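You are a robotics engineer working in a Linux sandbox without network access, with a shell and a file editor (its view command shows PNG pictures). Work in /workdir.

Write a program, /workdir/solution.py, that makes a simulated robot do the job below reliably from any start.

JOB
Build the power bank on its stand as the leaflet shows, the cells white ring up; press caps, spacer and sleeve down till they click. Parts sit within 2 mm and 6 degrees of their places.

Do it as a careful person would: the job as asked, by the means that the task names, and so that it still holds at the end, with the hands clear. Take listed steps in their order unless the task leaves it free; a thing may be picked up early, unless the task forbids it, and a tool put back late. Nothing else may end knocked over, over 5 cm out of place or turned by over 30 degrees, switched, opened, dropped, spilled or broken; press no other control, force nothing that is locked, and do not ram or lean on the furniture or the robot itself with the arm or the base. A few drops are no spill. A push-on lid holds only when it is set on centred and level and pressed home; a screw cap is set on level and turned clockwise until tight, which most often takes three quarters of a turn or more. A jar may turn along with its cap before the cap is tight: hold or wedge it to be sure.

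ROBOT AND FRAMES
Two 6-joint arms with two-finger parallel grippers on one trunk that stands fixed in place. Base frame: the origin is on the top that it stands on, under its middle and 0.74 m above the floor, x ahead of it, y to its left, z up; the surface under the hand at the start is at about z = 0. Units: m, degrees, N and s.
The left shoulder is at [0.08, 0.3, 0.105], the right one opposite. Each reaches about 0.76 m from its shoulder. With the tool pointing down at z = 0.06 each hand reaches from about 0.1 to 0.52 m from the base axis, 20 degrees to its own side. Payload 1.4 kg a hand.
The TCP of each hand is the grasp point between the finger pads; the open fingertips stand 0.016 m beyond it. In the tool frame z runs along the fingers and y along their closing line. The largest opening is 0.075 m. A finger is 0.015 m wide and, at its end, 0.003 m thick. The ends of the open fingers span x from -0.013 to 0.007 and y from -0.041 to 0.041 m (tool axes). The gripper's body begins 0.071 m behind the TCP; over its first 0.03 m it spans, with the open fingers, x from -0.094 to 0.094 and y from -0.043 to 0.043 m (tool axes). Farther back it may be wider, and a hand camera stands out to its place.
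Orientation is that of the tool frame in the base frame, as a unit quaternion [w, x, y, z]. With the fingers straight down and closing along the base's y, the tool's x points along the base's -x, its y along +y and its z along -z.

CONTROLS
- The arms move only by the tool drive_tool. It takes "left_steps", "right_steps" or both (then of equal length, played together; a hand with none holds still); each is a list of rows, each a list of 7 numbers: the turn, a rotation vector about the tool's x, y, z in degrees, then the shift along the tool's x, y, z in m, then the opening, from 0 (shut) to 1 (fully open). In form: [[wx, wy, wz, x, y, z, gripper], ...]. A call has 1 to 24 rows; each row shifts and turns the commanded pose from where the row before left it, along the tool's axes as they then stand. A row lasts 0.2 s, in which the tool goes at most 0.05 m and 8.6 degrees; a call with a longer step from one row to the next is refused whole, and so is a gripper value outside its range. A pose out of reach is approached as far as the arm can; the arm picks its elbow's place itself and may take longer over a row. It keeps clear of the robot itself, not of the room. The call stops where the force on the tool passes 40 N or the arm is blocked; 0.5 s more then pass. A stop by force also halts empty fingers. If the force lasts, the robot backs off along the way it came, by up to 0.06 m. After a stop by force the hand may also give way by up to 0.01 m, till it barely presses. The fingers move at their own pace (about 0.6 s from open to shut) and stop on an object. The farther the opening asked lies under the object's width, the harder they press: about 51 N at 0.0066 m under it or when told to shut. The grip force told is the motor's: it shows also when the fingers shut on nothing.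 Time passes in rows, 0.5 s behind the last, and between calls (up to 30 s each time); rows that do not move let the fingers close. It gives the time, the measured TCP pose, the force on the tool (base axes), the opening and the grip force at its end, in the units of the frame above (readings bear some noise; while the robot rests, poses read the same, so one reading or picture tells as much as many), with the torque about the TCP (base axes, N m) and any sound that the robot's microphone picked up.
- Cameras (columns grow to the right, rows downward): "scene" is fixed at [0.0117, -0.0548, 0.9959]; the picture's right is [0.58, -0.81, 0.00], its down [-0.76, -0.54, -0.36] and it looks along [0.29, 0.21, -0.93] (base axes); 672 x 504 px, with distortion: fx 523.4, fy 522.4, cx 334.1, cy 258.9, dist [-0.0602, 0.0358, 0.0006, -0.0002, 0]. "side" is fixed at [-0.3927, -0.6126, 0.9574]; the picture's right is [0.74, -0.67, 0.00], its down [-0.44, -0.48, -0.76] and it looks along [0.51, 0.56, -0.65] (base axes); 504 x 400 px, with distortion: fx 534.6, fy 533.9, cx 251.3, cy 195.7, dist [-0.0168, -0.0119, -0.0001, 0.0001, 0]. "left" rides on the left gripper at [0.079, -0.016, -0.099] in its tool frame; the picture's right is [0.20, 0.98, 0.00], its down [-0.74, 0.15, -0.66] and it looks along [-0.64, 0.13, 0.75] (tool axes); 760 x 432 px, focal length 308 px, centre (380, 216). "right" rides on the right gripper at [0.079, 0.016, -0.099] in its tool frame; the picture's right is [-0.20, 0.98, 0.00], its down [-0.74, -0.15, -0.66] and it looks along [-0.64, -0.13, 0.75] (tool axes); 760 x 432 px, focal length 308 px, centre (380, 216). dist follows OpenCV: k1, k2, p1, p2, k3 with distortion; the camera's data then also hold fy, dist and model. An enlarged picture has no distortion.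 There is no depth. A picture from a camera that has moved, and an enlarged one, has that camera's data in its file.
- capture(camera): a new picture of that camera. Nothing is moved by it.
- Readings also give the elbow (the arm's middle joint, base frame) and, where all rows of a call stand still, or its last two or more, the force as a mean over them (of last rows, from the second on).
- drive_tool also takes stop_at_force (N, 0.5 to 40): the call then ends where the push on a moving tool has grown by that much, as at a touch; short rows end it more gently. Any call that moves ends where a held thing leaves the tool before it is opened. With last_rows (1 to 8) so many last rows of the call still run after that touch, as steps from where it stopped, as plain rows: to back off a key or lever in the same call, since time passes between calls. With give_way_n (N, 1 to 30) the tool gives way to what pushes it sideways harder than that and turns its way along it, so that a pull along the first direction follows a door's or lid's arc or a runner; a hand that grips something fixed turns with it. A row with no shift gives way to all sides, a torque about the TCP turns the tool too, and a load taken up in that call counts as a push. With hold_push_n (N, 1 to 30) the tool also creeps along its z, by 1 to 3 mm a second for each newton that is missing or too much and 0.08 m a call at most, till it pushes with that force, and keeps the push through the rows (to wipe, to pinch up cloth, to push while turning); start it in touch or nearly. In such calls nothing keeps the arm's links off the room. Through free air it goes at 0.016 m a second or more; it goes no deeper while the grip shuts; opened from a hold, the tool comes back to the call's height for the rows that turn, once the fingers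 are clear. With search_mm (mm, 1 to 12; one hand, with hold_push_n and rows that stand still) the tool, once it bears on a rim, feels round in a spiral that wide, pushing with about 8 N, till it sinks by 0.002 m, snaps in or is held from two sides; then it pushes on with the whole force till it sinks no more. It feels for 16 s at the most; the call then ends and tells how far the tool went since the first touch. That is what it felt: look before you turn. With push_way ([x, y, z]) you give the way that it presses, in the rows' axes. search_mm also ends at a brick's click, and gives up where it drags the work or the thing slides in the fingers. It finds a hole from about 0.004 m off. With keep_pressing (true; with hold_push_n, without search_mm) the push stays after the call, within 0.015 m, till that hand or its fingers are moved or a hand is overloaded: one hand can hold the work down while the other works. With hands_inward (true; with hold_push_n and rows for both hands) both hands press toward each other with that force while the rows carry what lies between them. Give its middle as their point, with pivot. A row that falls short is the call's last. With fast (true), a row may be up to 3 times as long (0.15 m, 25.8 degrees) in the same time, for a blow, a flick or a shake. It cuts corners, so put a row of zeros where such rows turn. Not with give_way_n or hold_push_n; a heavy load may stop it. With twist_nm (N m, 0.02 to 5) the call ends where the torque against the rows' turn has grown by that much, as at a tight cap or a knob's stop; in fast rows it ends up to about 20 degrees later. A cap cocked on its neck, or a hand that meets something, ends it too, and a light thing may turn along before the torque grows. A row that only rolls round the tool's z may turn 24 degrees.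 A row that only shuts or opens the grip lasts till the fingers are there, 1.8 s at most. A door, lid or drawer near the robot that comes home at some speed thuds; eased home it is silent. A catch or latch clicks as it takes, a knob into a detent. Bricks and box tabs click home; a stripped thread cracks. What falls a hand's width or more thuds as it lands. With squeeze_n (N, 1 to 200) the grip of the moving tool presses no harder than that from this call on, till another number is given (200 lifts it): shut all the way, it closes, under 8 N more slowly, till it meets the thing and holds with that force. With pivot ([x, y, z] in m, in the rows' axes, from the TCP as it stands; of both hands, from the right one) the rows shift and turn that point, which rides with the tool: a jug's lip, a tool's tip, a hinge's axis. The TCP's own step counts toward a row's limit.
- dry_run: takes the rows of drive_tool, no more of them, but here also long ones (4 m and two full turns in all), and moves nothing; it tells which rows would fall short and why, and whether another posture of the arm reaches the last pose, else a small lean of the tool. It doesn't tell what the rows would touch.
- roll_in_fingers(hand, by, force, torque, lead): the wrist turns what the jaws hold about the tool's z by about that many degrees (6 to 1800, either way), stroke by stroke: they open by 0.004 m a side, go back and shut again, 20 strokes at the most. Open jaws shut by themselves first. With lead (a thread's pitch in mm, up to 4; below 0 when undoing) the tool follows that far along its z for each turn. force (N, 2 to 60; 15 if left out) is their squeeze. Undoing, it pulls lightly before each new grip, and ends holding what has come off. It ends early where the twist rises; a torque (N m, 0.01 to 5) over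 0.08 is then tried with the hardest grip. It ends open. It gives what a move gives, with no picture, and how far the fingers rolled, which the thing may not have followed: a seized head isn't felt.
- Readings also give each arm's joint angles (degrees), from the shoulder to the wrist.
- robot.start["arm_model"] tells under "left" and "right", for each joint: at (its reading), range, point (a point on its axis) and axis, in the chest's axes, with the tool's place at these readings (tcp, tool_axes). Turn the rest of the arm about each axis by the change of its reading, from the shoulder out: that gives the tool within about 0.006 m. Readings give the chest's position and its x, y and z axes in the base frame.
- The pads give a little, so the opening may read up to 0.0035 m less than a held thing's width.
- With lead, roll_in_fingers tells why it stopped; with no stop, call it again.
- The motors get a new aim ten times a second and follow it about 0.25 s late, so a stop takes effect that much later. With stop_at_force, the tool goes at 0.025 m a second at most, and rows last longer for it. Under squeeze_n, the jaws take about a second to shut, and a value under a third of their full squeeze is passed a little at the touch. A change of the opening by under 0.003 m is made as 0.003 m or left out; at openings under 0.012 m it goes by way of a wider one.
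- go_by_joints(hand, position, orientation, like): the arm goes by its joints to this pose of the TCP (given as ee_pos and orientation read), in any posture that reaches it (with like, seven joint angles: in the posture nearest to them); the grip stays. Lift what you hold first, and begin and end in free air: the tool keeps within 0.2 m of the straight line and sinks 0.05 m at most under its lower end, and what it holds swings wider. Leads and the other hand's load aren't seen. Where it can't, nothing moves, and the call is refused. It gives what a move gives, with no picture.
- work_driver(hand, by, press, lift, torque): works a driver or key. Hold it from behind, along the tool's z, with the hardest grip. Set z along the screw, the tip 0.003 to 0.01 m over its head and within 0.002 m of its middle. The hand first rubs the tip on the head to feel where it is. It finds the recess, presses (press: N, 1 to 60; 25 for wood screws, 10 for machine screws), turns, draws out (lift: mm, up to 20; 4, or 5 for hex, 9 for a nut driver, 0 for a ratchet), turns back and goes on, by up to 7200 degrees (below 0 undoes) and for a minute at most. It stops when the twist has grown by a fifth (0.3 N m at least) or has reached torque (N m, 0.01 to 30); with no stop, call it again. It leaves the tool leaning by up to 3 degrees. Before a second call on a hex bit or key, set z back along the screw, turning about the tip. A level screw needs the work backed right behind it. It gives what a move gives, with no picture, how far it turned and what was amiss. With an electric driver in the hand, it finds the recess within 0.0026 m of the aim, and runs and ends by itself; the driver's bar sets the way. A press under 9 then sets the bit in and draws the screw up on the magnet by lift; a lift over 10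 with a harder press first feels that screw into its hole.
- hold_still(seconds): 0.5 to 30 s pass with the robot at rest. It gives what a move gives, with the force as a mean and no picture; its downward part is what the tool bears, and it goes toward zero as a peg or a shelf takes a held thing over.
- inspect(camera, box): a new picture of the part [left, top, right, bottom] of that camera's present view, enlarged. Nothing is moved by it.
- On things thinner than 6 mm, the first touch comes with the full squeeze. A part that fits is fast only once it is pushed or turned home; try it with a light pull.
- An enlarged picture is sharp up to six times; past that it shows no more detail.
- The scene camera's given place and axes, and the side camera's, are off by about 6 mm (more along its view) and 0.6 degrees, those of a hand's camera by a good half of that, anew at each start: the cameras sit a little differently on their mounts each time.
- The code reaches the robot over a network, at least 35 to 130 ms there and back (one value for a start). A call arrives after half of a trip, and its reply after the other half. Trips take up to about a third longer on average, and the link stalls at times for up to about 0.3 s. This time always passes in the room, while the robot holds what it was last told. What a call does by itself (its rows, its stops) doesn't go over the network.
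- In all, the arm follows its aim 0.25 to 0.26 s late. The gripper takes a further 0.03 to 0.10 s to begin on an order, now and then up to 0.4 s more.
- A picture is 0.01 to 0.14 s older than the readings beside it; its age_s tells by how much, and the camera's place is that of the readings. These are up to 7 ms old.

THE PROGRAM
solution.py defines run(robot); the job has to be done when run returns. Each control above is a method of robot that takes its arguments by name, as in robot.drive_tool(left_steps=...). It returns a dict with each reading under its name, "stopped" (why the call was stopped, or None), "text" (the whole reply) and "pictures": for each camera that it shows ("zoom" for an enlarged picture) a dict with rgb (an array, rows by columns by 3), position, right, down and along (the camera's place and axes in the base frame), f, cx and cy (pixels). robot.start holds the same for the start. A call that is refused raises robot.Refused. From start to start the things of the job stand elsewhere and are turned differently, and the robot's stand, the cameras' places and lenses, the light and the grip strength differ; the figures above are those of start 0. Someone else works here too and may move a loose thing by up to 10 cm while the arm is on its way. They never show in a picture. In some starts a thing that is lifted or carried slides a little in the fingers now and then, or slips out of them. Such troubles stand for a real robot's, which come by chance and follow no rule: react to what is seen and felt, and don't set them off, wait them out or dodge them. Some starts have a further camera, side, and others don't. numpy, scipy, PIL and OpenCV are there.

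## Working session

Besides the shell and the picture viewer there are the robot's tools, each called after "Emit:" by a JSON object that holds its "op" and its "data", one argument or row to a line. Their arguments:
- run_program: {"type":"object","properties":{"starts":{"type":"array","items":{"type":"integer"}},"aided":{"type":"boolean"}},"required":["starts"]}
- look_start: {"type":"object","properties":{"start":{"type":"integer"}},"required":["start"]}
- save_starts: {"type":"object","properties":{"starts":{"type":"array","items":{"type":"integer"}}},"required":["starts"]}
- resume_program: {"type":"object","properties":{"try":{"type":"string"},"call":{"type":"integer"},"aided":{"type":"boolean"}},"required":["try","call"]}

Start 0 reads:
clock: 0.0
left_ee_pos: [0.3978, 0.2946, 0.115]
left_orientation: [-0.006, -0.002, 1.0, -0.005]
left_contact_force: [-0.2, -0.4, -0.2]
left_torque: [-0.02, 0.01, 0.01]
left_width: 0.075
left_finger_force: 0.0
left_joint angles: [0.5, 25.2, 0.0, 76.1, 79.4, 89.4, 0.8]
left_elbow: [0.1919, 0.299, 0.3439]
right_ee_pos: [0.3977, -0.2945, 0.122]
right_orientation: [-0.011, 0.003, 1.0, 0.004]
right_contact_force: [-0.4, 0.1, 0.3]
right_torque: [0.01, -0.01, 0.0]
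right_width: 0.075
right_finger_force: 0.1
right_joint angles: [0.5, 25.9, 0.0, 73.6, 81.7, 89.5, 0.9]
right_elbow: [0.195, -0.299, 0.3431]
chest position: [-0.0, -0.0001, 0.1051]
chest axes: [[1.0, 0.0, 0.0], [0.0, 1.0, 0.0], [0.0, 0.0, 1.0]]
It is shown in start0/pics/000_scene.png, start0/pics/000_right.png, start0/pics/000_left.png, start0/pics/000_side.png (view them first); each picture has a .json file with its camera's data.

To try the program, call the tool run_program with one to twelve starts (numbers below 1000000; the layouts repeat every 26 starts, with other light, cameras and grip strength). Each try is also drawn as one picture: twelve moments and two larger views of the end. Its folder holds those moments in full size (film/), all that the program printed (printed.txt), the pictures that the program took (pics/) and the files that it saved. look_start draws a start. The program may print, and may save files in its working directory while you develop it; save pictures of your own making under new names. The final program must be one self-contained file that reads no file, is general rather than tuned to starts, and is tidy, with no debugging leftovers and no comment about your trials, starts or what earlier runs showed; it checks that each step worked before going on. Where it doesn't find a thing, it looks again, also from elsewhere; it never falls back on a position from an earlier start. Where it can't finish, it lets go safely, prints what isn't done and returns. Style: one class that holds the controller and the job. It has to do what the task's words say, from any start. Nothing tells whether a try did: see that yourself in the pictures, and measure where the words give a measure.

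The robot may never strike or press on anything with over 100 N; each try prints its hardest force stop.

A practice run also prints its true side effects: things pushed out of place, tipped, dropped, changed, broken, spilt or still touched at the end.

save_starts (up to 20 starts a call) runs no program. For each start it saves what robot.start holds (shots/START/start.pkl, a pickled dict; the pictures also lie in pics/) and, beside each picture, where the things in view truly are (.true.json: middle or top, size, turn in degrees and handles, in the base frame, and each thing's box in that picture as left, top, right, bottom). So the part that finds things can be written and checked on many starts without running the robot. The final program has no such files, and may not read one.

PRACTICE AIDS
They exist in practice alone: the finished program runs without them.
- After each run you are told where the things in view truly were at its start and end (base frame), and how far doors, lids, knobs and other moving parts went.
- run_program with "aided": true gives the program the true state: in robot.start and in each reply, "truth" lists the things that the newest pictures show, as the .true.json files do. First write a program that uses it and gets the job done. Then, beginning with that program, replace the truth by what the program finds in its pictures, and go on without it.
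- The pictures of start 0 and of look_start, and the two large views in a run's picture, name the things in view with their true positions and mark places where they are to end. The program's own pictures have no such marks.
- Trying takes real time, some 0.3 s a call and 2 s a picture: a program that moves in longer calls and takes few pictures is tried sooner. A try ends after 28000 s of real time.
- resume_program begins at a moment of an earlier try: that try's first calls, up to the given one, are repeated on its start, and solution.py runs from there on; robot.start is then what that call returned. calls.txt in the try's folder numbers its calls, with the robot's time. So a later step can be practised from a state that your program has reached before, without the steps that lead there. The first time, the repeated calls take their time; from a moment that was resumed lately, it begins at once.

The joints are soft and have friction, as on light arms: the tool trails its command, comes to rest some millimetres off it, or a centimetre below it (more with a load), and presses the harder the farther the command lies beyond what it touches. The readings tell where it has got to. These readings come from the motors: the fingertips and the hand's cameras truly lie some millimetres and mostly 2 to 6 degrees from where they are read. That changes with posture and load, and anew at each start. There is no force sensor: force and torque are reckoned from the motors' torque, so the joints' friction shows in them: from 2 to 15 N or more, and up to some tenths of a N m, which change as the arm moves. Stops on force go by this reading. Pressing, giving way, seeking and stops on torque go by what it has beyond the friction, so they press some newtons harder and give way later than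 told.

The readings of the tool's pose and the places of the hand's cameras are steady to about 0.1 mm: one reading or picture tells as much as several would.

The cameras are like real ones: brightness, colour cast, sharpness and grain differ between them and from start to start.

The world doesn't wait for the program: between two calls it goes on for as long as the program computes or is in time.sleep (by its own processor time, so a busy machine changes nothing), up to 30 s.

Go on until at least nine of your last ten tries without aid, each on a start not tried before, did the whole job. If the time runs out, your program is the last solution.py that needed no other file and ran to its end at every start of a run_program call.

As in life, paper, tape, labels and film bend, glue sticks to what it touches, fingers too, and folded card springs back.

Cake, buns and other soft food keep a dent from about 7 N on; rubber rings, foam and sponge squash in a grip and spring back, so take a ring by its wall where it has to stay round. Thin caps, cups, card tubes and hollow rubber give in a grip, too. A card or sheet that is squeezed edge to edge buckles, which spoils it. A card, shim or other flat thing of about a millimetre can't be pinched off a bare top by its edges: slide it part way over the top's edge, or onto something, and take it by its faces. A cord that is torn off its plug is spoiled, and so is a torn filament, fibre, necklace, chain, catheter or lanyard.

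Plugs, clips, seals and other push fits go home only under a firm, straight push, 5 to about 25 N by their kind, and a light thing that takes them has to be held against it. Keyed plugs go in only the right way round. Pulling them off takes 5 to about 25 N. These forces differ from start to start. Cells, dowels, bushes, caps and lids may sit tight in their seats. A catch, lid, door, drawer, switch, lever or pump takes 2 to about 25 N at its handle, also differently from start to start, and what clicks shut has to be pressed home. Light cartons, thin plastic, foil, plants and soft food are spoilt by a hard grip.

```bash
cd /workdir; ls -laR . | head -50; cat start0/pics/*.json; nproc; free -g; python3 -V; pip list 2>/dev/null
```

```text
.:
total 16
drwxr-xr-x  4 agent agent 4096 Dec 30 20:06 .
drwxr-xr-x 22 root  root  4096 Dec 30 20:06 ..
drwxr-xr-x  2 agent agent 4096 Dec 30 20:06 pics
drwxr-xr-x  3 agent agent 4096 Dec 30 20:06 start0

./pics:
total 8
drwxr-xr-x 2 agent agent 4096 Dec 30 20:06 .
drwxr-xr-x 4 agent agent 4096 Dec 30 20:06 ..

./start0:
total 12
drwxr-xr-x 3 agent agent 4096 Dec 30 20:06 .
drwxr-xr-x 4 agent agent 4096 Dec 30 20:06 ..
drwxr-xr-x 2 agent agent 4096 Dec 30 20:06 pics

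./start0/pics:
total 1612
drwxr-xr-x 2 agent agent   4096 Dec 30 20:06 .
drwxr-xr-x 3 agent agent   4096 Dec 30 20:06 ..
-rw-r--r-- 1 agent agent    197 Jan  1  1970 000_left.json
-rw-r--r-- 1 agent agent 395397 Jan  1  1970 000_left.png
-rw-r--r-- 1 agent agent    198 Jan  1  1970 000_right.json
-rw-r--r-- 1 agent agent 412709 Jan  1  1970 000_right.png
-rw-r--r-- 1 agent agent    275 Jan  1  1970 000_scene.json
-rw-r--r-- 1 agent agent 511862 Jan  1  1970 000_scene.png
-rw-r--r-- 1 agent agent    278 Jan  1  1970 000_side.json
-rw-r--r-- 1 agent agent 301088 Jan  1  1970 000_side.png
{"position": [0.3203, 0.2786, 0.2159], "right": [-0.2067, 0.9783, -0.0076], "down": [0.745, 0.1624, 0.647], "along": [0.6343, 0.1281, -0.7625], "f": 307.6, "cx": 380.0, "cy": 216.0, "age_s": 0.038}{"position": [0.3213, -0.2778, 0.2238], "right": [0.2095, 0.9778, 0.0048], "down": [0.751, -0.1641, 0.6396], "along": [0.6262, -0.1304, -0.7688], "f": 307.6, "cx": 380.0, "cy": 216.0, "age_s": 0.03}{"position": [0.0117, -0.0548, 0.9959], "right": [0.5805, -0.8143, 0.0], "down": [-0.759, -0.541, -0.3623], "along": [0.295, 0.2103, -0.9321], "f": 523.4, "cx": 334.1, "cy": 258.9, "fy": 522.4, "dist": [-0.0602, 0.0358, 0.0006, -0.0002, 0], "model": "radial", "age_s": 0.046}{"position": [-0.3927, -0.6126, 0.9574], "right": [0.7406, -0.6719, 0.0], "down": [-0.4363, -0.481, -0.7605], "along": [0.511, 0.5632, -0.6494], "f": 534.6, "cx": 251.3, "cy": 195.7, "fy": 533.9, "dist": [-0.0168, -0.0119, -0.0001, 0.0001, 0], "model": "radial", "age_s": 0.062}2
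               total        used        free      shared  buff/cache   available
Mem:               3           0           3           0           0           3
Swap:              0           0           0
Python 3.13.15
```

View /workdir/start0/pics/000_scene.png

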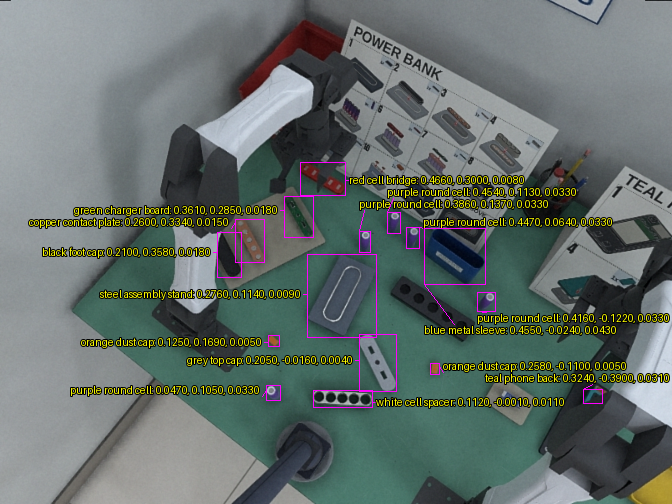

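View /workdir/start0/pics/000_right.png

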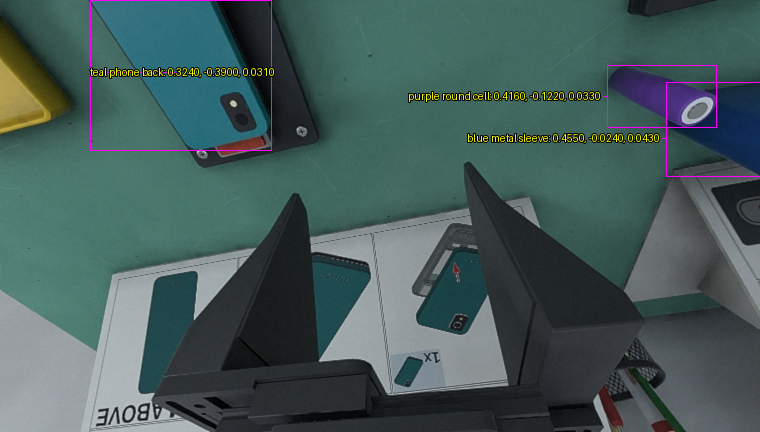

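View /workdir/start0/pics/000_left.png

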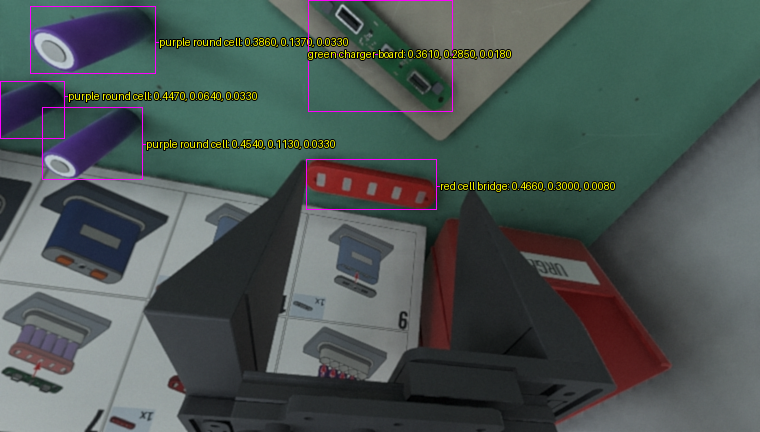

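View /workdir/start0/pics/000_side.png

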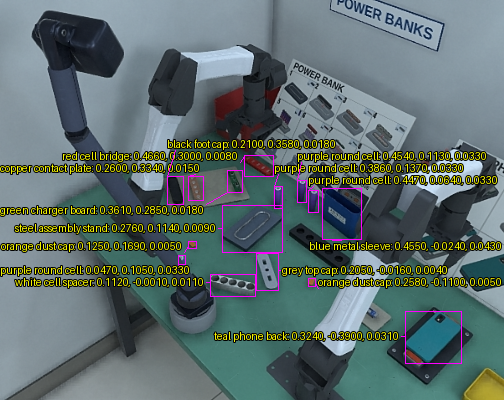

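Emit:
{"op": "save_starts", "data": {
  "starts": [0,1,2,3,4,5,6,7,8,9,10,11,12,13,14,15,16,17,18,19]
}}

```text
shots/0: start.pkl, pics/000_scene.true.json, pics/000_right.true.json, pics/000_left.true.json, pics/000_side.true.json
shots/1: start.pkl, pics/000_scene.true.json, pics/000_right.true.json, pics/000_left.true.json, pics/000_side.true.json
shots/2: start.pkl, pics/000_scene.true.json, pics/000_right.true.json, pics/000_left.true.json, pics/000_side.true.json
shots/3: start.pkl, pics/000_scene.true.json, pics/000_right.true.json, pics/000_left.true.json, pics/000_side.true.json
shots/4: start.pkl, pics/000_scene.true.json, pics/000_right.true.json, pics/000_left.true.json, pics/000_side.true.json
shots/5: start.pkl, pics/000_scene.true.json, pics/000_right.true.json, pics/000_left.true.json, pics/000_side.true.json
shots/6: start.pkl, pics/000_scene.true.json, pics/000_right.true.json, pics/000_left.true.json, pics/000_side.true.json
shots/7: start.pkl, pics/000_scene.true.json, pics/000_right.true.json, pics/000_left.true.json, pics/000_side.true.json
shots/8: start.pkl, pics/000_scene.true.json, pics/000_right.true.json, pics/000_left.true.json, pics/000_side.true.json
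shots/9: start.pkl, pics/000_scene.true.json, pics/000_right.true.json, pics/000_left.true.json, pics/000_side.true.json
shots/10: start.pkl, pics/000_scene.true.json, pics/000_right.true.json, pics/000_left.true.json, pics/000_side.true.json
shots/11: start.pkl, pics/000_scene.true.json, pics/000_right.true.json, pics/000_left.true.json, pics/000_side.true.json
shots/12: start.pkl, pics/000_scene.true.json, pics/000_right.true.json, pics/000_left.true.json, pics/000_side.true.json
shots/13: start.pkl, pics/000_scene.true.json, pics/000_right.true.json, pics/000_left.true.json, pics/000_side.true.json
shots/14: start.pkl, pics/000_scene.true.json, pics/000_right.true.json, pics/000_left.true.json, pics/000_side.true.json
shots/15: start.pkl, pics/000_scene.true.json, pics/000_right.true.json, pics/000_left.true.json, pics/000_side.true.json
shots/16: start.pkl, pics/000_scene.true.json, pics/000_right.true.json, pics/000_left.true.json, pics/000_side.true.json
shots/17: start.pkl, pics/000_scene.true.json, pics/000_right.true.json, pics/000_left.true.json, pics/000_side.true.json
shots/18: start.pkl, pics/000_scene.true.json, pics/000_right.true.json, pics/000_left.true.json, pics/000_side.true.json
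shots/19: start.pkl, pics/000_scene.true.json, pics/000_right.true.json, pics/000_left.true.json, pics/000_side.true.json
```

```bash
cd /workdir; ls -R shots | head -40; cat shots/0/pics/*scene*.true.json; python3 -c "
import numpy, scipy, cv2, PIL; print(numpy.__version__, scipy.__version__, cv2.__version__, PIL.__version__)"; python3 -c "import matplotlib; print(matplotlib.__version__)"; python3 -c "import torch"; python3 -c "import sklearn"; python3 -c "import numba"; which gcc g++ cc
```

```text
shots:
0
1
10
11
12
13
14
15
16
17
18
19
2
3
4
5
6
7
8
9

shots/0:
pics
start.pkl

shots/0/pics:
000_left.json
000_left.png
000_left.true.json
000_right.json
000_right.png
000_right.true.json
000_scene.json
000_scene.png
000_scene.true.json
000_side.json
000_side.png
000_side.true.json

{"time_s": 0.0, "things": [{"name": "steel assembly stand", "centre": [0.276, 0.114, 0.009], "size": [0.15, 0.08, 0.018], "yaw": -171.0, "tilt": 0, "foot_top_z": [0.0, 0.018], "box": [307, 254, 376, 337]}, {"name": "copper contact plate", "centre": [0.26, 0.334, 0.015], "size": [0.105, 0.021, 0.003], "yaw": -116.0, "tilt": 0, "foot_top_z": [0.013, 0.016], "box": [235, 219, 264, 262]}, {"name": "purple round cell", "centre": [0.047, 0.105, 0.033], "size": [0.018, 0.018, 0.065], "yaw": 92.0, "tilt": 0, "foot_top_z": [0.0, 0.065], "box": [266, 385, 280, 400]}, {"name": "purple round cell", "centre": [0.416, -0.122, 0.033], "size": [0.018, 0.018, 0.065], "yaw": -12.0, "tilt": 0, "foot_top_z": [0.0, 0.065], "box": [477, 292, 495, 311]}, {"name": "purple round cell", "centre": [0.447, 0.064, 0.033], "size": [0.018, 0.018, 0.065], "yaw": 91.0, "tilt": 0, "foot_top_z": [0.0, 0.065], "box": [406, 227, 419, 248]}, {"name": "purple round cell", "centre": [0.386, 0.137, 0.033], "size": [0.018, 0.018, 0.065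], "yaw": 151.0, "tilt": 0, "foot_top_z": [0.0, 0.065], "box": [359, 231, 370, 252]}, {"name": "purple round cell", "centre": [0.454, 0.113, 0.033], "size": [0.018, 0.018, 0.065], "yaw": 128.0, "tilt": 0, "foot_top_z": [0.0, 0.065], "box": [387, 212, 400, 233]}, {"name": "red cell bridge", "centre": [0.466, 0.3, 0.008], "size": [0.11, 0.026, 0.015], "yaw": -89.0, "tilt": 0, "foot_top_z": [0.0, 0.015], "box": [300, 162, 345, 195]}, {"name": "green charger board", "centre": [0.361, 0.285, 0.018], "size": [0.102, 0.019, 0.01], "yaw": -116.0, "tilt": 0, "foot_top_z": [0.013, 0.023], "box": [284, 196, 313, 237]}, {"name": "black foot cap", "centre": [0.21, 0.358, 0.018], "size": [0.113, 0.029, 0.01], "yaw": -116.0, "tilt": 0, "foot_top_z": [0.013, 0.023], "box": [217, 232, 241, 277]}, {"name": "white cell spacer", "centre": [0.112, -0.001, 0.011], "size": [0.106, 0.022, 0.022], "yaw": -58.0, "tilt": 0, "foot_top_z": [0.0, 0.022], "box": [313, 390, 372, 407]}, {"name": "blue metal sleeve", "centre": [0.455, -0.024, 0.043], "size": [0.113, 0.029, 0.086], "yaw": -94.0, "tilt": 0, "foot_top_z": [0.0, 0.086], "box": [424, 228, 485, 284]}, {"name": "grey top cap", "centre": [0.205, -0.016, 0.004], "size": [0.113, 0.029, 0.007], "yaw": -119.0, "tilt": 0, "foot_top_z": [0.0, 0.007], "box": [359, 334, 396, 391]}, {"name": "orange dust cap", "centre": [0.258, -0.11, 0.005], "size": [0.02, 0.012, 0.009], "yaw": 24.0, "tilt": 0, "foot_top_z": [0.0, 0.009], "box": [430, 363, 439, 374]}, {"name": "orange dust cap", "centre": [0.125, 0.169, 0.005], "size": [0.02, 0.012, 0.009], "yaw": -95.0, "tilt": 0, "foot_top_z": [0.0, 0.009], "box": [268, 335, 279, 346]}, {"name": "teal phone back", "centre": [0.324, -0.39, 0.031], "size": [0.058, 0.124, 0.008], "yaw": -90.0, "tilt": 0, "foot_top_z": [0.027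, 0.035], "box": [583, 389, 602, 403]}]}2.3.5 1.16.1 4.12.0 12.3.0Traceback (most recent call last):
  File "<string>", line 1, in <module>
    import matplotlib; print(matplotlib.__version__)
    ^^^^^^^^^^^^^^^^^
ModuleNotFoundError: No module named 'matplotlib'
Traceback (most recent call last):
  File "<string>", line 1, in <module>
    import torch
ModuleNotFoundError: No module named 'torch'
Traceback (most recent call last):
  File "<string>", line 1, in <module>
    import sklearn
ModuleNotFoundError: No module named 'sklearn'
Traceback (most recent call last):
  File "<string>", line 1, in <module>
    import numba
ModuleNotFoundError: No module named 'numba'
which: no gcc in (/usr/local/sbin:/usr/local/bin:/usr/sbin:/usr/bin:/sbin:/bin)
which: no g++ in (/usr/local/sbin:/usr/local/bin:/usr/sbin:/usr/bin:/sbin:/bin)
which: no cc in (/usr/local/sbin:/usr/local/bin:/usr/sbin:/usr/bin:/sbin:/bin)
```

Emit:
{"op": "save_starts", "data": {
  "starts": [20,21,22,23,24,25,26,27,28,29,30,31,32,33,34,35,36,37,38,39]
}}

```text
shots/20: start.pkl, pics/000_scene.true.json, pics/000_right.true.json, pics/000_left.true.json, pics/000_side.true.json
shots/21: start.pkl, pics/000_scene.true.json, pics/000_right.true.json, pics/000_left.true.json, pics/000_side.true.json
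shots/22: start.pkl, pics/000_scene.true.json, pics/000_right.true.json, pics/000_left.true.json, pics/000_side.true.json
shots/23: start.pkl, pics/000_scene.true.json, pics/000_right.true.json, pics/000_left.true.json, pics/000_side.true.json
shots/24: start.pkl, pics/000_scene.true.json, pics/000_right.true.json, pics/000_left.true.json, pics/000_side.true.json
shots/25: start.pkl, pics/000_scene.true.json, pics/000_right.true.json, pics/000_left.true.json, pics/000_side.true.json
shots/26: start.pkl, pics/000_scene.true.json, pics/000_right.true.json, pics/000_left.true.json, pics/000_side.true.json
shots/27: start.pkl, pics/000_scene.true.json, pics/000_right.true.json, pics/000_left.true.json, pics/000_side.true.json
shots/28: start.pkl, pics/000_scene.true.json, pics/000_right.true.json, pics/000_left.true.json, pics/000_side.true.json
shots/29: start.pkl, pics/000_scene.true.json, pics/000_right.true.json, pics/000_left.true.json, pics/000_side.true.json
shots/30: start.pkl, pics/000_scene.true.json, pics/000_right.true.json, pics/000_left.true.json, pics/000_side.true.json
shots/31: start.pkl, pics/000_scene.true.json, pics/000_right.true.json, pics/000_left.true.json, pics/000_side.true.json
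shots/32: start.pkl, pics/000_scene.true.json, pics/000_right.true.json, pics/000_left.true.json, pics/000_side.true.json
shots/33: start.pkl, pics/000_scene.true.json, pics/000_right.true.json, pics/000_left.true.json, pics/000_side.true.json
shots/34: start.pkl, pics/000_scene.true.json, pics/000_right.true.json, pics/000_left.true.json, pics/000_side.true.json
shots/35: start.pkl, pics/000_scene.true.json, pics/000_right.true.json, pics/000_left.true.json, pics/000_side.true.json
shots/36: start.pkl, pics/000_scene.true.json, pics/000_right.true.json, pics/000_left.true.json, pics/000_side.true.json
shots/37: start.pkl, pics/000_scene.true.json, pics/000_right.true.json, pics/000_left.true.json, pics/000_side.true.json
shots/38: start.pkl, pics/000_scene.true.json, pics/000_right.true.json, pics/000_left.true.json, pics/000_side.true.json
shots/39: start.pkl, pics/000_scene.true.json, pics/000_right.true.json, pics/000_left.true.json, pics/000_side.true.json
```

```bash
cd /workdir; mkdir -p dev v; cat > dev/mont.py <<'E'
import cv2, numpy as np, sys
def mont(ims, cols, out=None, labels=None):
    h=max(i.shape[0] for i in ims); w=max(i.shape[1] for i in ims)
    rows=(len(ims)+cols-1)//cols
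    M=np.zeros((rows*h,cols*w,3),np.uint8)
    for k,i in enumerate(ims):
        if i.ndim==2: i=cv2.cvtColor(i,cv2.COLOR_GRAY2BGR)
        y,x=(k//cols)*h,(k%cols)*w
        M[y:y+i.shape[0],x:x+i.shape[1]]=i
        if labels is not None: cv2.putText(M,str(labels[k]),(x+4,y+16),0,0.55,(0,255,255),1,cv2.LINE_AA)
    if out: cv2.imwrite(out,M)
    return M
E
python3 -c "
import sys; sys.path.insert(0,'dev')
from mont import *
import pickle
for a in (0,6):
  mont([cv2.imread(f'shots/{s}/pics/000_scene.png') for s in range(a,a+6)],3,f'v/m{a}.png',list(range(a,a+6)))
d=pickle.load(open('shots/0/start.pkl','rb'))
for k,v in d.items():
    if k!='pictures': print(k,repr(v))
print({k:(v if k!='rgb' else v.shape) for k,v in d['pictures']['scene'].items()})
"
```

```text
stopped None
text 'clock: 0.0\nleft_ee_pos: [0.3978, 0.2946, 0.115]\nleft_orientation: [-0.006, -0.002, 1.0, -0.005]\nleft_contact_force: [-0.2, -0.4, -0.2]\nleft_torque: [-0.02, 0.01, 0.01]\nleft_width: 0.075\nleft_finger_force: 0.0\nleft_joint angles: [0.5, 25.2, 0.0, 76.1, 79.4, 89.4, 0.8]\nleft_elbow: [0.1919, 0.299, 0.3439]\nright_ee_pos: [0.3977, -0.2945, 0.122]\nright_orientation: [-0.011, 0.003, 1.0, 0.004]\nright_contact_force: [-0.4, 0.1, 0.3]\nright_torque: [0.01, -0.01, 0.0]\nright_width: 0.075\nright_finger_force: 0.1\nright_joint angles: [0.5, 25.9, 0.0, 73.6, 81.7, 89.5, 0.9]\nright_elbow: [0.195, -0.299, 0.3431]\nchest position: [-0.0, -0.0001, 0.1051]\nchest axes: [[1.0, 0.0, 0.0], [0.0, 1.0, 0.0], [0.0, 0.0, 1.0]]'
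clock 0.0
left_ee_pos [0.3978, 0.2946, 0.115]
left_orientation [-0.006, -0.002, 1.0, -0.005]
left_contact_force [-0.2, -0.4, -0.2]
left_torque [-0.02, 0.01, 0.01]
left_width 0.075
left_finger_force 0.0
left_joint angles [0.5, 25.2, 0.0, 76.1, 79.4, 89.4, 0.8]
left_elbow [0.1919, 0.299, 0.3439]
right_ee_pos [0.3977, -0.2945, 0.122]
right_orientation [-0.011, 0.003, 1.0, 0.004]
right_contact_force [-0.4, 0.1, 0.3]
right_torque [0.01, -0.01, 0.0]
right_width 0.075
right_finger_force 0.1
right_joint angles [0.5, 25.9, 0.0, 73.6, 81.7, 89.5, 0.9]
right_elbow [0.195, -0.299, 0.3431]
chest position [-0.0, -0.0001, 0.1051]
chest axes [[1.0, 0.0, 0.0], [0.0, 1.0, 0.0], [0.0, 0.0, 1.0]]
arm_model {'left': {'at': [0.52, 25.17, 0.0, 76.11, 79.36, 89.39, 0.75], 'range': [[-148.0, 173.0], [-88.0, 118.0], [0.0, 0.0], [2.0, 175.0], [-88.0, 88.0], [2.0, 178.0], [-118.0, 118.0]], 'point': [[0.06, 0.3, -0.0409], [0.08, 0.2998, 0.0], [0.08, 0.2998, 0.0], [0.1923, 0.2988, 0.239], [0.4443, 0.2965, 0.2499], [0.4829, 0.2961, 0.1754], [0.443, 0.2961, 0.1406]], 'axis': [[0.0, 0.0, -1.0], [0.0091, 1.0, 0.0], [0.0, 0.0, 0.0], [0.0091, 1.0, 0.0], [0.0091, 1.0, 0.0], [0.9999, -0.0091, -0.0113], [0.0114, 0.0106, 0.9999]], 'slides': [False, False, False, False, False, False, False], 'tcp': [0.3976, 0.2946, 0.0101], 'tool_axes': [[-0.9999, -0.004, 0.0114], [-0.0041, 0.9999, -0.0105], [-0.0114, -0.0106, -0.9999]]}, 'right': {'at': [0.55, 25.9, 0.0, 73.59, 81.73, 89.47, 0.89], 'range': [[-148.0, 173.0], [-88.0, 118.0], [0.0, 0.0], [2.0, 175.0], [-88.0, 88.0], [2.0, 178.0], [-118.0, 118.0]], 'point': [[0.06, -0.3, -0.0409], [0.08, -0.2998, 0.0], [0.08, -0.2998, 0.0], [0.1953, -0.2987, 0.2375], [0.4468, -0.2963, 0.2563], [0.4847, -0.2959, 0.1815], [0.4445, -0.296, 0.147]], 'axis': [[0.0, 0.0, 1.0], [-0.0096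, 1.0, 0.0], [0.0, 0.0, 0.0], [-0.0096, 1.0, 0.0], [-0.0096, 1.0, 0.0], [-0.9997, -0.0096, 0.0213], [-0.0214, 0.009, -0.9997]], 'slides': [False, False, False, False, False, False, False], 'tcp': [0.3977, -0.2946, 0.017], 'tool_axes': [[-0.9998, 0.006, 0.0214], [0.0062, 0.9999, 0.0089], [-0.0214, 0.009, -0.9997]]}}
{'position': array([ 0.0117, -0.0548,  0.9959]), 'right': array([ 0.5805, -0.8143,  0.    ]), 'down': array([-0.759 , -0.541 , -0.3623]), 'along': array([ 0.295 ,  0.2103, -0.9321]), 'f': 523.4, 'cx': 334.1, 'cy': 258.9, 'fy': 522.4, 'dist': array([-0.0602,  0.0358,  0.0006, -0.0002,  0.    ]), 'model': 'radial', 'age_s': 0.046, 'rgb': (504, 672, 3)}
```

View /workdir/v/m0.png

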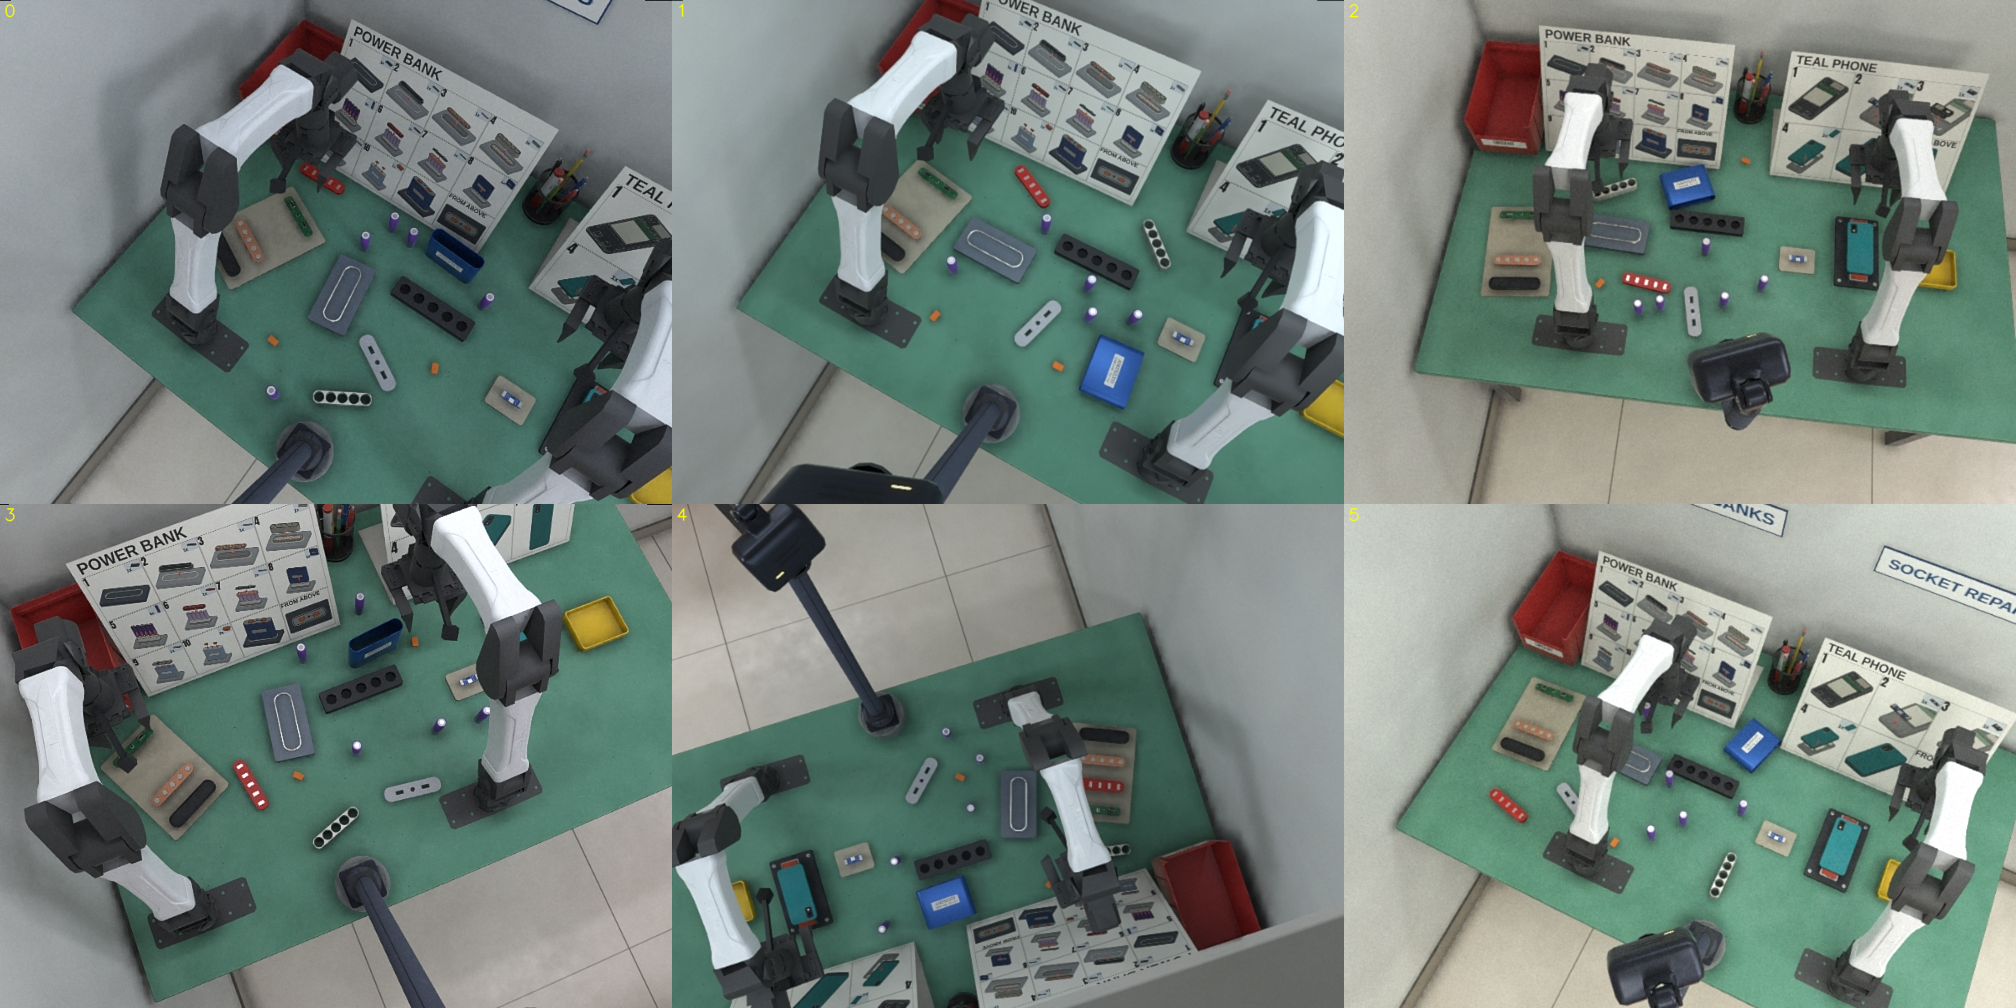

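View /workdir/v/m6.png

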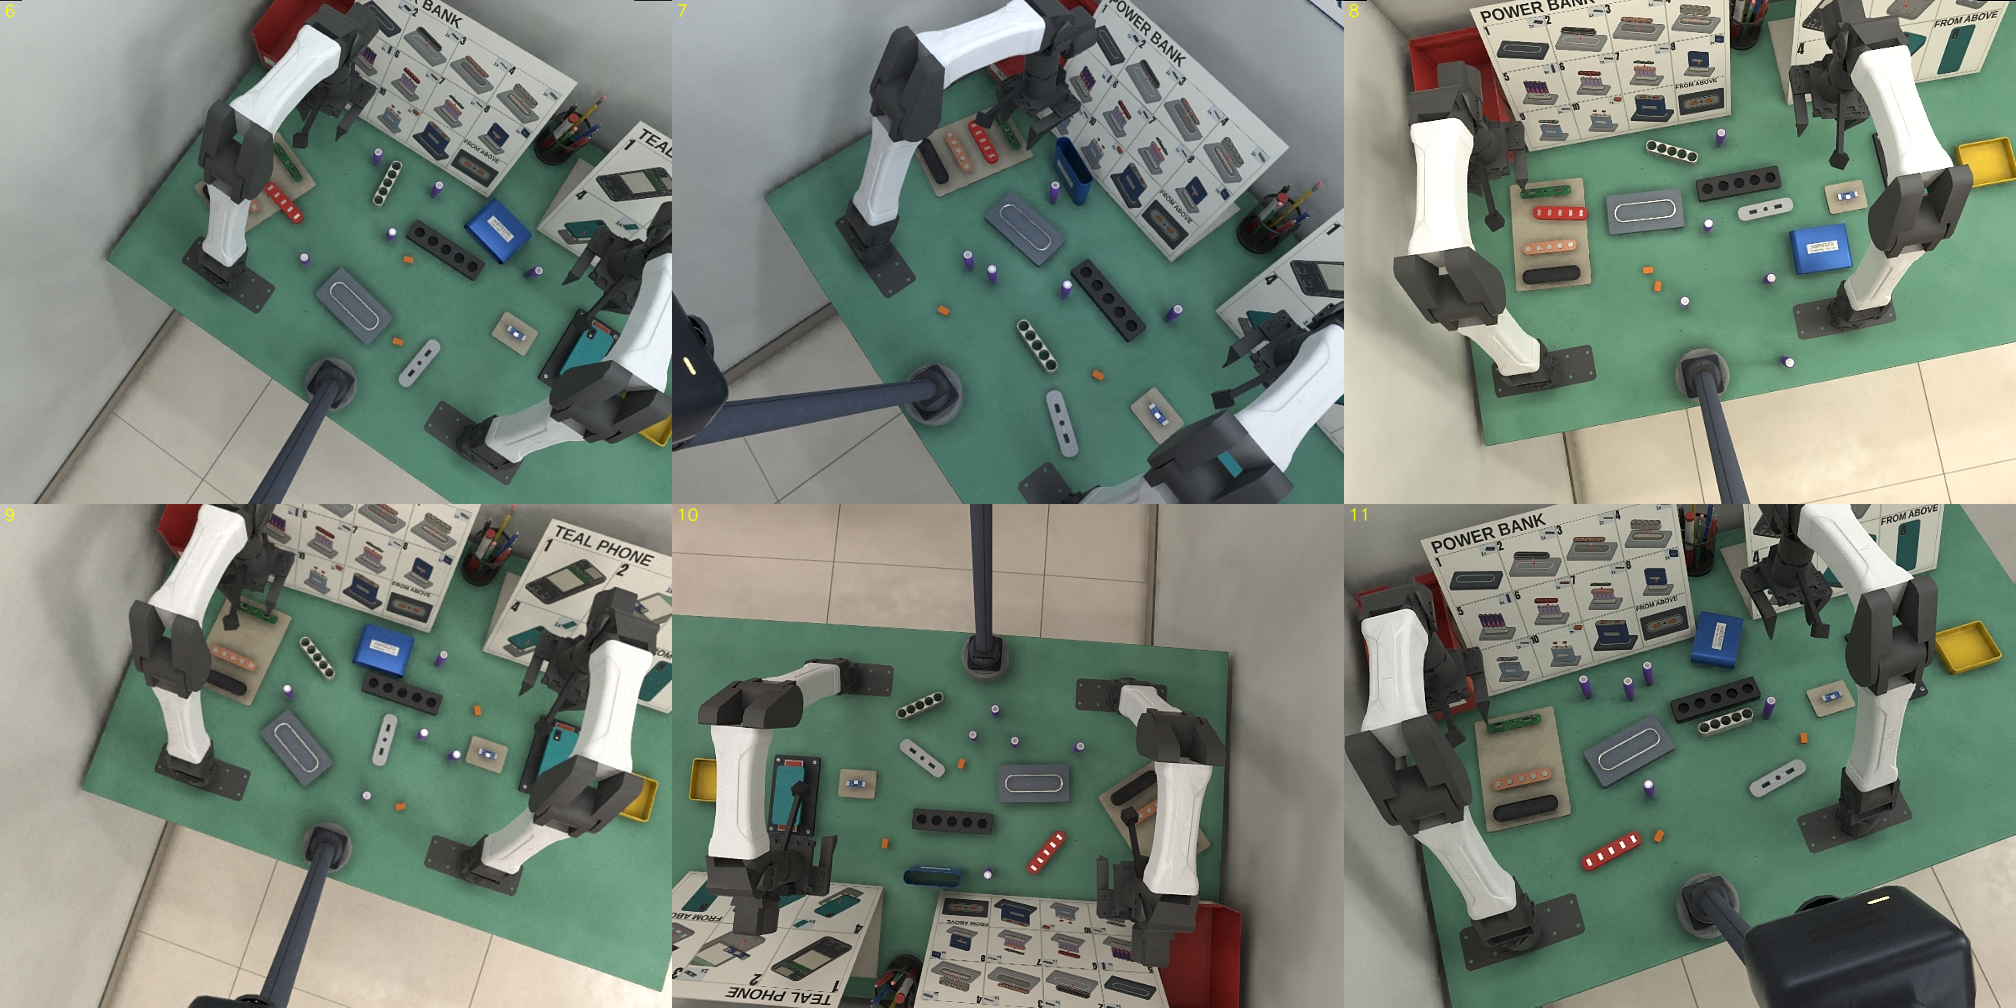

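```bash
cd /workdir; cat > dev/tr.py <<'E'
import json,glob
def truth(s):
    T=[]
    for f in glob.glob(f'/workdir/shots/{s}/pics/*.true.json'):
        for t in json.load(open(f))['things']:
            if not any(t['name']==u['name'] and t['centre']==u['centre'] for u in T): T.append(t)
    return T
E
python3 -c "
import sys; sys.path.insert(0,'dev')
from tr import *
import collections
by=collections.defaultdict(list)
for s in range(26):
    for t in truth(s): by[t['name']].append((s,t))
for n,L in by.items():
    print(n,len(L),set(tuple(t['size']) for s,t in L), set(k for s,t in L for k in t))
    if 'phone' in n: continue
    print('  '+' | '.join(f\"{s}:{t['centre'][0]*1000:.0f},{t['centre'][1]*1000:.0f},{t['centre'][2]*1000:.0f} y{t['yaw']:.0f}\"+(f\" T{t['tilt']}\" if t['tilt'] else '') for s,t in L))
"
```

```text
steel assembly stand 26 {(0.15, 0.08, 0.018)} {'centre', 'foot_top_z', 'size', 'name', 'tilt', 'box', 'yaw'}
  0:276,114,9 y-171 | 1:281,144,9 y89 | 2:301,261,9 y-92 | 3:344,17,9 y171 | 4:280,231,9 y-18 | 5:318,335,9 y-91 | 6:152,47,9 y-100 | 7:318,161,9 y-81 | 8:333,49,9 y-94 | 9:172,127,9 y-121 | 10:262,122,9 y-85 | 11:307,39,9 y-77 | 12:300,54,9 y-86 | 13:320,365,9 y-83 | 14:387,164,9 y84 | 15:336,365,9 y-88 | 16:304,161,9 y86 | 17:316,56,9 y-85 | 18:363,243,9 y-59 | 19:241,490,9 y-103 | 20:294,167,9 y-86 | 21:232,281,9 y172 | 22:206,341,9 y94 | 23:315,148,9 y98 | 24:404,40,9 y24 | 25:264,100,9 y-90
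copper contact plate 26 {(0.105, 0.021, 0.003)} {'centre', 'foot_top_z', 'size', 'name', 'tilt', 'box', 'yaw'}
  0:260,334,15 y-116 | 1:244,339,15 y-101 | 2:209,465,15 y-84 | 3:310,269,15 y-64 | 4:242,439,15 y-113 | 5:286,569,15 y-87 | 6:221,375,15 y-111 | 7:313,380,15 y-100 | 8:297,247,15 y-95 | 9:310,319,15 y-95 | 10:302,368,15 y-53 | 11:314,237,15 y-96 | 12:289,250,15 y-79 | 13:284,540,15 y-88 | 14:279,372,15 y-98 | 15:295,535,15 y-90 | 16:255,384,15 y-103 | 17:292,254,15 y-80 | 18:194,476,15 y-103 | 19:158,699,15 y-82 | 20:311,379,15 y-88 | 21:298,466,15 y-100 | 22:300,552,15 y-76 | 23:259,344,15 y-85 | 24:295,282,15 y-90 | 25:259,317,15 y-96
purple round cell 130 {(0.018, 0.018, 0.065)} {'centre', 'foot_top_z', 'size', 'name', 'tilt', 'box', 'yaw'}
  0:47,105,33 y92 | 0:416,-122,33 y-12 | 0:447,64,33 y91 | 0:386,137,33 y151 | 0:454,113,33 y128 | 1:206,196,33 y35 | 1:276,-154,33 y-83 | 1:242,-79,33 y174 | 1:368,77,33 y75 | 1:297,-52,33 y-24 | 2:212,-78,33 y80 | 2:283,53,33 y-93 | 2:141,137,33 y-8 | 2:164,2,33 y98 | 2:126,182,33 y-138 | 3:209,-342,33 y149 | 3:220,-251,33 y-8 | 3:238,-86,33 y64 | 3:517,-208,33 y88 | 3:460,-60,33 y162 | 4:317,-61,33 y24 | 4:257,129,33 y-9 | 4:160,179,33 y-43 | 4:447,-128,33 y123 | 4:83,127,33 y55 | 5:171,199,33 y-99 | 5:305,218,33 y109 | 5:231,149,33 y70 | 5:312,41,33 y33 | 5:438,341,33 y-170 | 6:408,-216,33 y-64 | 6:172,180,33 y27 | 6:311,65,33 y11 | 6:445,39,33 y-39 | 6:435,179,33 y121 | 7:403,179,33 y179 | 7:423,-139,33 y-53 | 7:296,11,33 y-2 | 7:207,113,33 y-73 | 7:188,162,33 y14 | 8:-5,-161,33 y-149 | 8:153,-160,33 y-177 | 8:276,-65,33 y93 | 8:141,6,33 y80 | 8:446,-124,33 y169 | 9:274,178,33 y35 | 9:123,-41,33 y92 | 9:258,-184,33 y173 | 9:444,-98,33 y151 | 9:278,-110,33 y-120 | 10:118,30,33 y-153 | 10:180,74,33 y-110 | 10:182,208,33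 y80 | 10:174,-12,33 y-126 | 10:453,39,33 y-120 | 11:444,80,33 y-127 | 11:296,-225,33 y2 | 11:415,5,33 y12 | 11:434,-38,33 y-55 | 11:216,29,33 y-154 | 12:375,-334,33 y-40 | 12:448,116,33 y129 | 12:461,14,33 y-138 | 12:289,-227,33 y108 | 12:157,-133,33 y105 | 13:415,171,33 y-16 | 13:463,354,33 y68 | 13:237,84,33 y-167 | 13:299,93,33 y53 | 13:139,125,33 y67 | 14:167,35,33 y60 | 14:112,144,33 y-146 | 14:263,-89,33 y-26 | 14:255,216,33 y-69 | 14:165,-6,33 y-172 | 15:249,339,33 y-53 | 15:419,155,33 y44 | 15:213,297,33 y-76 | 15:417,345,33 y153 | 15:179,137,33 y-27 | 16:381,106,33 y-54 | 16:182,-100,33 y134 | 16:392,27,33 y-114 | 16:225,63,33 y-160 | 16:152,43,33 y115 | 17:364,-271,33 y102 | 17:215,-145,33 y77 | 17:173,-6,33 y-48 | 17:204,-66,33 y178 | 17:471,-191,33 y-58 | 18:433,385,33 y-172 | 18:213,-26,33 y63 | 18:228,132,33 y165 | 18:464,233,33 y106 | 18:220,90,33 y99 | 19:359,514,33 y162 | 19:156,170,33 y-12 | 19:356,430,33 y30 | 19:187,320,33 y79 | 19:320,150,33 y166 | 20:452,174,33 y5 | 20:420,131,33 y148 | 20:272,-22,33 y-119 | 20:303,-144,33 y120 | 20:441,-53,33 y-107 | 21:54,69,33 y85 | 21:100,-79,33 y6 | 21:367,304,33 y6 | 21:489,0,33 y-167 | 21:422,188,33 y-131 | 22:312,286,33 y-157 | 22:484,66,33 y85 | 22:260,212,33 y-64 | 22:418,430,33 y-82 | 22:431,266,33 y24 | 23:235,-59,33 y-90 | 23:138,-85,33 y78 | 23:141,-131,33 y-151 | 23:464,-190,33 y124 | 23:474,-108,33 y-23 | 24:411,-310,33 y-80 | 24:262,126,33 y-52 | 24:484,-252,33 y-3 | 24:286,-207,33 y-118 | 24:212,-57,33 y90 | 25:393,65,33 y36 | 25:185,-212,33 y161 | 25:331,35,33 y92 | 25:377,-138,33 y-107 | 25:140,103,33 y151
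red cell bridge 26 {(0.11, 0.026, 0.015)} {'centre', 'foot_top_z', 'size', 'name', 'tilt', 'box', 'yaw'}
  0:466,300,8 y-89 | 1:444,143,8 y62 | 2:193,174,8 y-97 | 3:254,128,8 y10 | 4:294,418,13 y-113 | 5:97,527,8 y76 | 6:249,290,13 y-104 | 7:368,370,13 y-100 | 8:361,216,13 y78 | 9:149,386,8 y14 | 10:405,158,8 y144 | 11:140,122,8 y100 | 12:114,181,8 y-105 | 13:59,490,8 y117 | 14:212,123,8 y-124 | 15:87,548,8 y-58 | 16:436,208,8 y132 | 17:431,77,8 y57 | 18:280,554,11 y-103 T4 | 19:97,426,8 y1 | 20:367,381,13 y-88 | 21:427,295,8 y70 | 22:75,550,8 y67 | 23:111,169,8 y-175 | 24:157,112,8 y-149 | 25:386,164,8 y-126
green charger board 26 {(0.102, 0.019, 0.01)} {'centre', 'foot_top_z', 'size', 'name', 'tilt', 'box', 'yaw'}
  0:361,285,18 y-116 | 1:354,319,18 y-101 | 2:320,478,18 y-84 | 3:410,319,18 y-64 | 4:345,396,18 y-113 | 5:397,576,18 y-87 | 6:325,335,18 y-111 | 7:423,360,18 y-100 | 8:409,238,18 y-95 | 9:422,310,18 y-95 | 10:392,434,18 y-53 | 11:426,226,18 y-96 | 12:399,271,18 y-79 | 13:396,544,18 y-88 | 14:390,356,18 y-98 | 15:407,535,18 y-90 | 16:364,359,18 y-103 | 17:402,275,18 y-80 | 18:303,451,18 y-103 | 19:269,714,18 y-82 | 20:423,382,18 y-88 | 21:408,448,18 y-100 | 22:408,578,18 y-76 | 23:371,354,18 y-85 | 24:407,283,18 y-90 | 25:370,304,18 y-96
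black foot cap 26 {(0.113, 0.029, 0.01)} {'centre', 'foot_top_z', 'size', 'name', 'tilt', 'box', 'yaw'}
  0:210,358,18 y-116 | 1:189,350,18 y-101 | 2:153,459,18 y-84 | 3:259,244,18 y-64 | 4:190,461,18 y-113 | 5:230,566,18 y-87 | 6:169,395,18 y-111 | 7:258,389,18 y-100 | 8:241,252,18 y-95 | 9:255,324,18 y-95 | 10:257,334,18 y-53 | 11:258,242,18 y-96 | 12:234,240,18 y-79 | 13:228,538,18 y-88 | 14:224,380,18 y-98 | 15:239,535,18 y-90 | 16:200,396,18 y-103 | 17:237,244,18 y-80 | 18:139,488,18 y-103 | 19:103,691,18 y-82 | 20:255,378,18 y-88 | 21:243,476,18 y-100 | 22:245,539,18 y-76 | 23:203,339,18 y-85 | 24:239,282,18 y-90 | 25:203,323,18 y-96
white cell spacer 26 {(0.106, 0.022, 0.022)} {'centre', 'foot_top_z', 'size', 'name', 'tilt', 'box', 'yaw'}
  0:112,-1,11 y-58 | 1:441,-136,11 y-135 | 2:412,278,11 y-64 | 3:114,6,11 y109 | 4:438,386,11 y79 | 5:158,18,11 y-1 | 6:404,132,11 y-174 | 7:195,-37,11 y-93 | 8:442,-25,11 y-117 | 9:367,149,11 y-124 | 10:113,-132,11 y118 | 11:302,-145,11 y-89 | 12:207,-143,11 y-87 | 13:406,316,11 y-86 | 14:133,-195,11 y-72 | 15:150,221,11 y16 | 16:184,127,11 y1 | 17:109,-146,11 y47 | 18:175,208,11 y127 | 19:402,453,11 y-91 | 20:155,262,11 y-68 | 21:157,92,11 y-6 | 22:266,96,11 y-53 | 23:472,197,11 y93 | 24:179,-246,11 y169 | 25:60,-145,11 y-60
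blue metal sleeve 26 {(0.113, 0.029, 0.086)} {'centre', 'foot_top_z', 'size', 'name', 'tilt', 'box', 'yaw'}
  0:455,-24,43 y-94 | 1:170,-160,15 y4 T90 | 2:438,111,15 y113 T90 | 3:421,-200,43 y-84 | 4:439,14,15 y-88 T90 | 5:474,81,15 y163 T90 | 6:448,-114,15 y77 T90 | 7:456,192,43 y-101 | 8:193,-277,15 y87 T90 | 9:428,21,15 y91 T90 | 10:464,-68,43 y-90 | 11:474,-193,15 y-30 T90 | 12:468,-231,15 y-60 T90 | 13:421,42,15 y88 T90 | 14:409,-179,15 y-156 T90 | 15:446,42,15 y-91 T90 | 16:466,-94,15 y-67 T90 | 17:428,-94,15 y-85 T90 | 18:443,24,15 y87 T90 | 19:378,251,43 y-94 | 20:142,38,15 y151 T90 | 21:424,26,43 y-83 | 22:348,381,15 y-90 T90 | 23:420,-38,43 y-90 | 24:441,-136,43 y-93 | 25:186,-119,15 y176 T90
grey top cap 26 {(0.113, 0.029, 0.007)} {'centre', 'foot_top_z', 'size', 'name', 'tilt', 'box', 'yaw'}
  0:205,-16,4 y-119 | 1:189,2,4 y163 | 2:141,66,4 y12 | 3:128,-160,4 y-98 | 4:165,40,4 y-46 | 5:167,395,4 y63 | 6:130,-125,4 y173 | 7:149,-167,4 y-111 | 8:294,-188,4 y-88 | 9:249,-42,4 y3 | 10:224,-120,4 y56 | 11:172,-197,4 y101 | 12:129,36,4 y1 | 13:186,245,4 y5 | 14:248,-26,4 y-90 | 15:176,408,4 y170 | 16:248,-74,4 y-81 | 17:83,78,4 y81 | 18:278,19,4 y79 | 19:110,548,4 y-31 | 20:136,-114,4 y-14 | 21:440,168,4 y47 | 22:42,145,4 y-10 | 23:98,89,4 y10 | 24:226,-5,4 y171 | 25:58,141,4 y-67
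orange dust cap 52 {(0.02, 0.012, 0.009)} {'centre', 'foot_top_z', 'size', 'name', 'tilt', 'box', 'yaw'}
  0:258,-110,5 y24 | 0:125,169,5 y-95 | 1:109,181,5 y170 | 1:133,-69,5 y-91 | 2:531,-21,5 y69 | 2:180,275,5 y147 | 3:408,-288,5 y164 | 3:235,36,5 y-135 | 4:183,124,5 y48 | 4:469,245,5 y119 | 5:239,377,5 y-22 | 5:123,267,5 y173 | 6:142,-66,5 y106 | 6:294,7,5 y112 | 7:250,-141,5 y-69 | 7:99,118,5 y-65 | 8:216,65,5 y85 | 8:182,52,5 y-18 | 9:126,-117,5 y121 | 9:372,-208,5 y31 | 10:231,-35,5 y-17 | 10:411,-184,5 y-3 | 11:228,-272,5 y-16 | 11:139,38,5 y136 | 12:185,-39,5 y155 | 12:404,48,5 y-66 | 13:169,165,5 y-176 | 13:465,149,5 y39 | 14:84,64,5 y-157 | 14:89,-110,5 y-156 | 15:448,254,5 y22 | 15:289,142,5 y78 | 16:175,172,5 y-11 | 16:273,12,5 y151 | 17:132,-53,5 y-57 | 17:206,57,5 y-15 | 18:199,14,5 y-64 | 18:387,-100,5 y-19 | 19:423,192,5 y-90 | 19:196,263,5 y-126 | 20:475,-127,5 y81 | 20:255,-84,5 y-149 | 21:180,135,5 y46 | 21:241,-32,5 y-23 | 22:87,31,5 y30 | 22:204,-8,5 y-148 | 23:423,180,5 y-18 | 23:429,91,5 y-43 | 24:189,-316,5 y-86 | 24:274,-67,5 y21 | 25:266,-211,5 y62 | 25:210,-11,5 y-109
teal phone back 16 {(0.058, 0.124, 0.008)} {'centre', 'foot_top_z', 'size', 'name', 'tilt', 'box', 'yaw'}
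long parts board 9 {(0.15, 0.218, 0.013)} {'centre', 'foot_top_z', 'size', 'name', 'tilt', 'box', 'yaw'}
  3:335,282,7 y-64 | 7:341,375,7 y-100 | 8:325,245,7 y-95 | 9:338,317,7 y-95 | 11:342,234,7 y-96 | 12:317,256,7 y-79 | 17:319,259,7 y-80 | 19:186,702,7 y-82 | 24:323,283,7 y-90
red parts bin 1 {(0.15, 0.235, 0.125)} {'centre', 'foot_top_z', 'size', 'name', 'tilt', 'box', 'handles', 'yaw'}
  25:545,397,63 y-94
```

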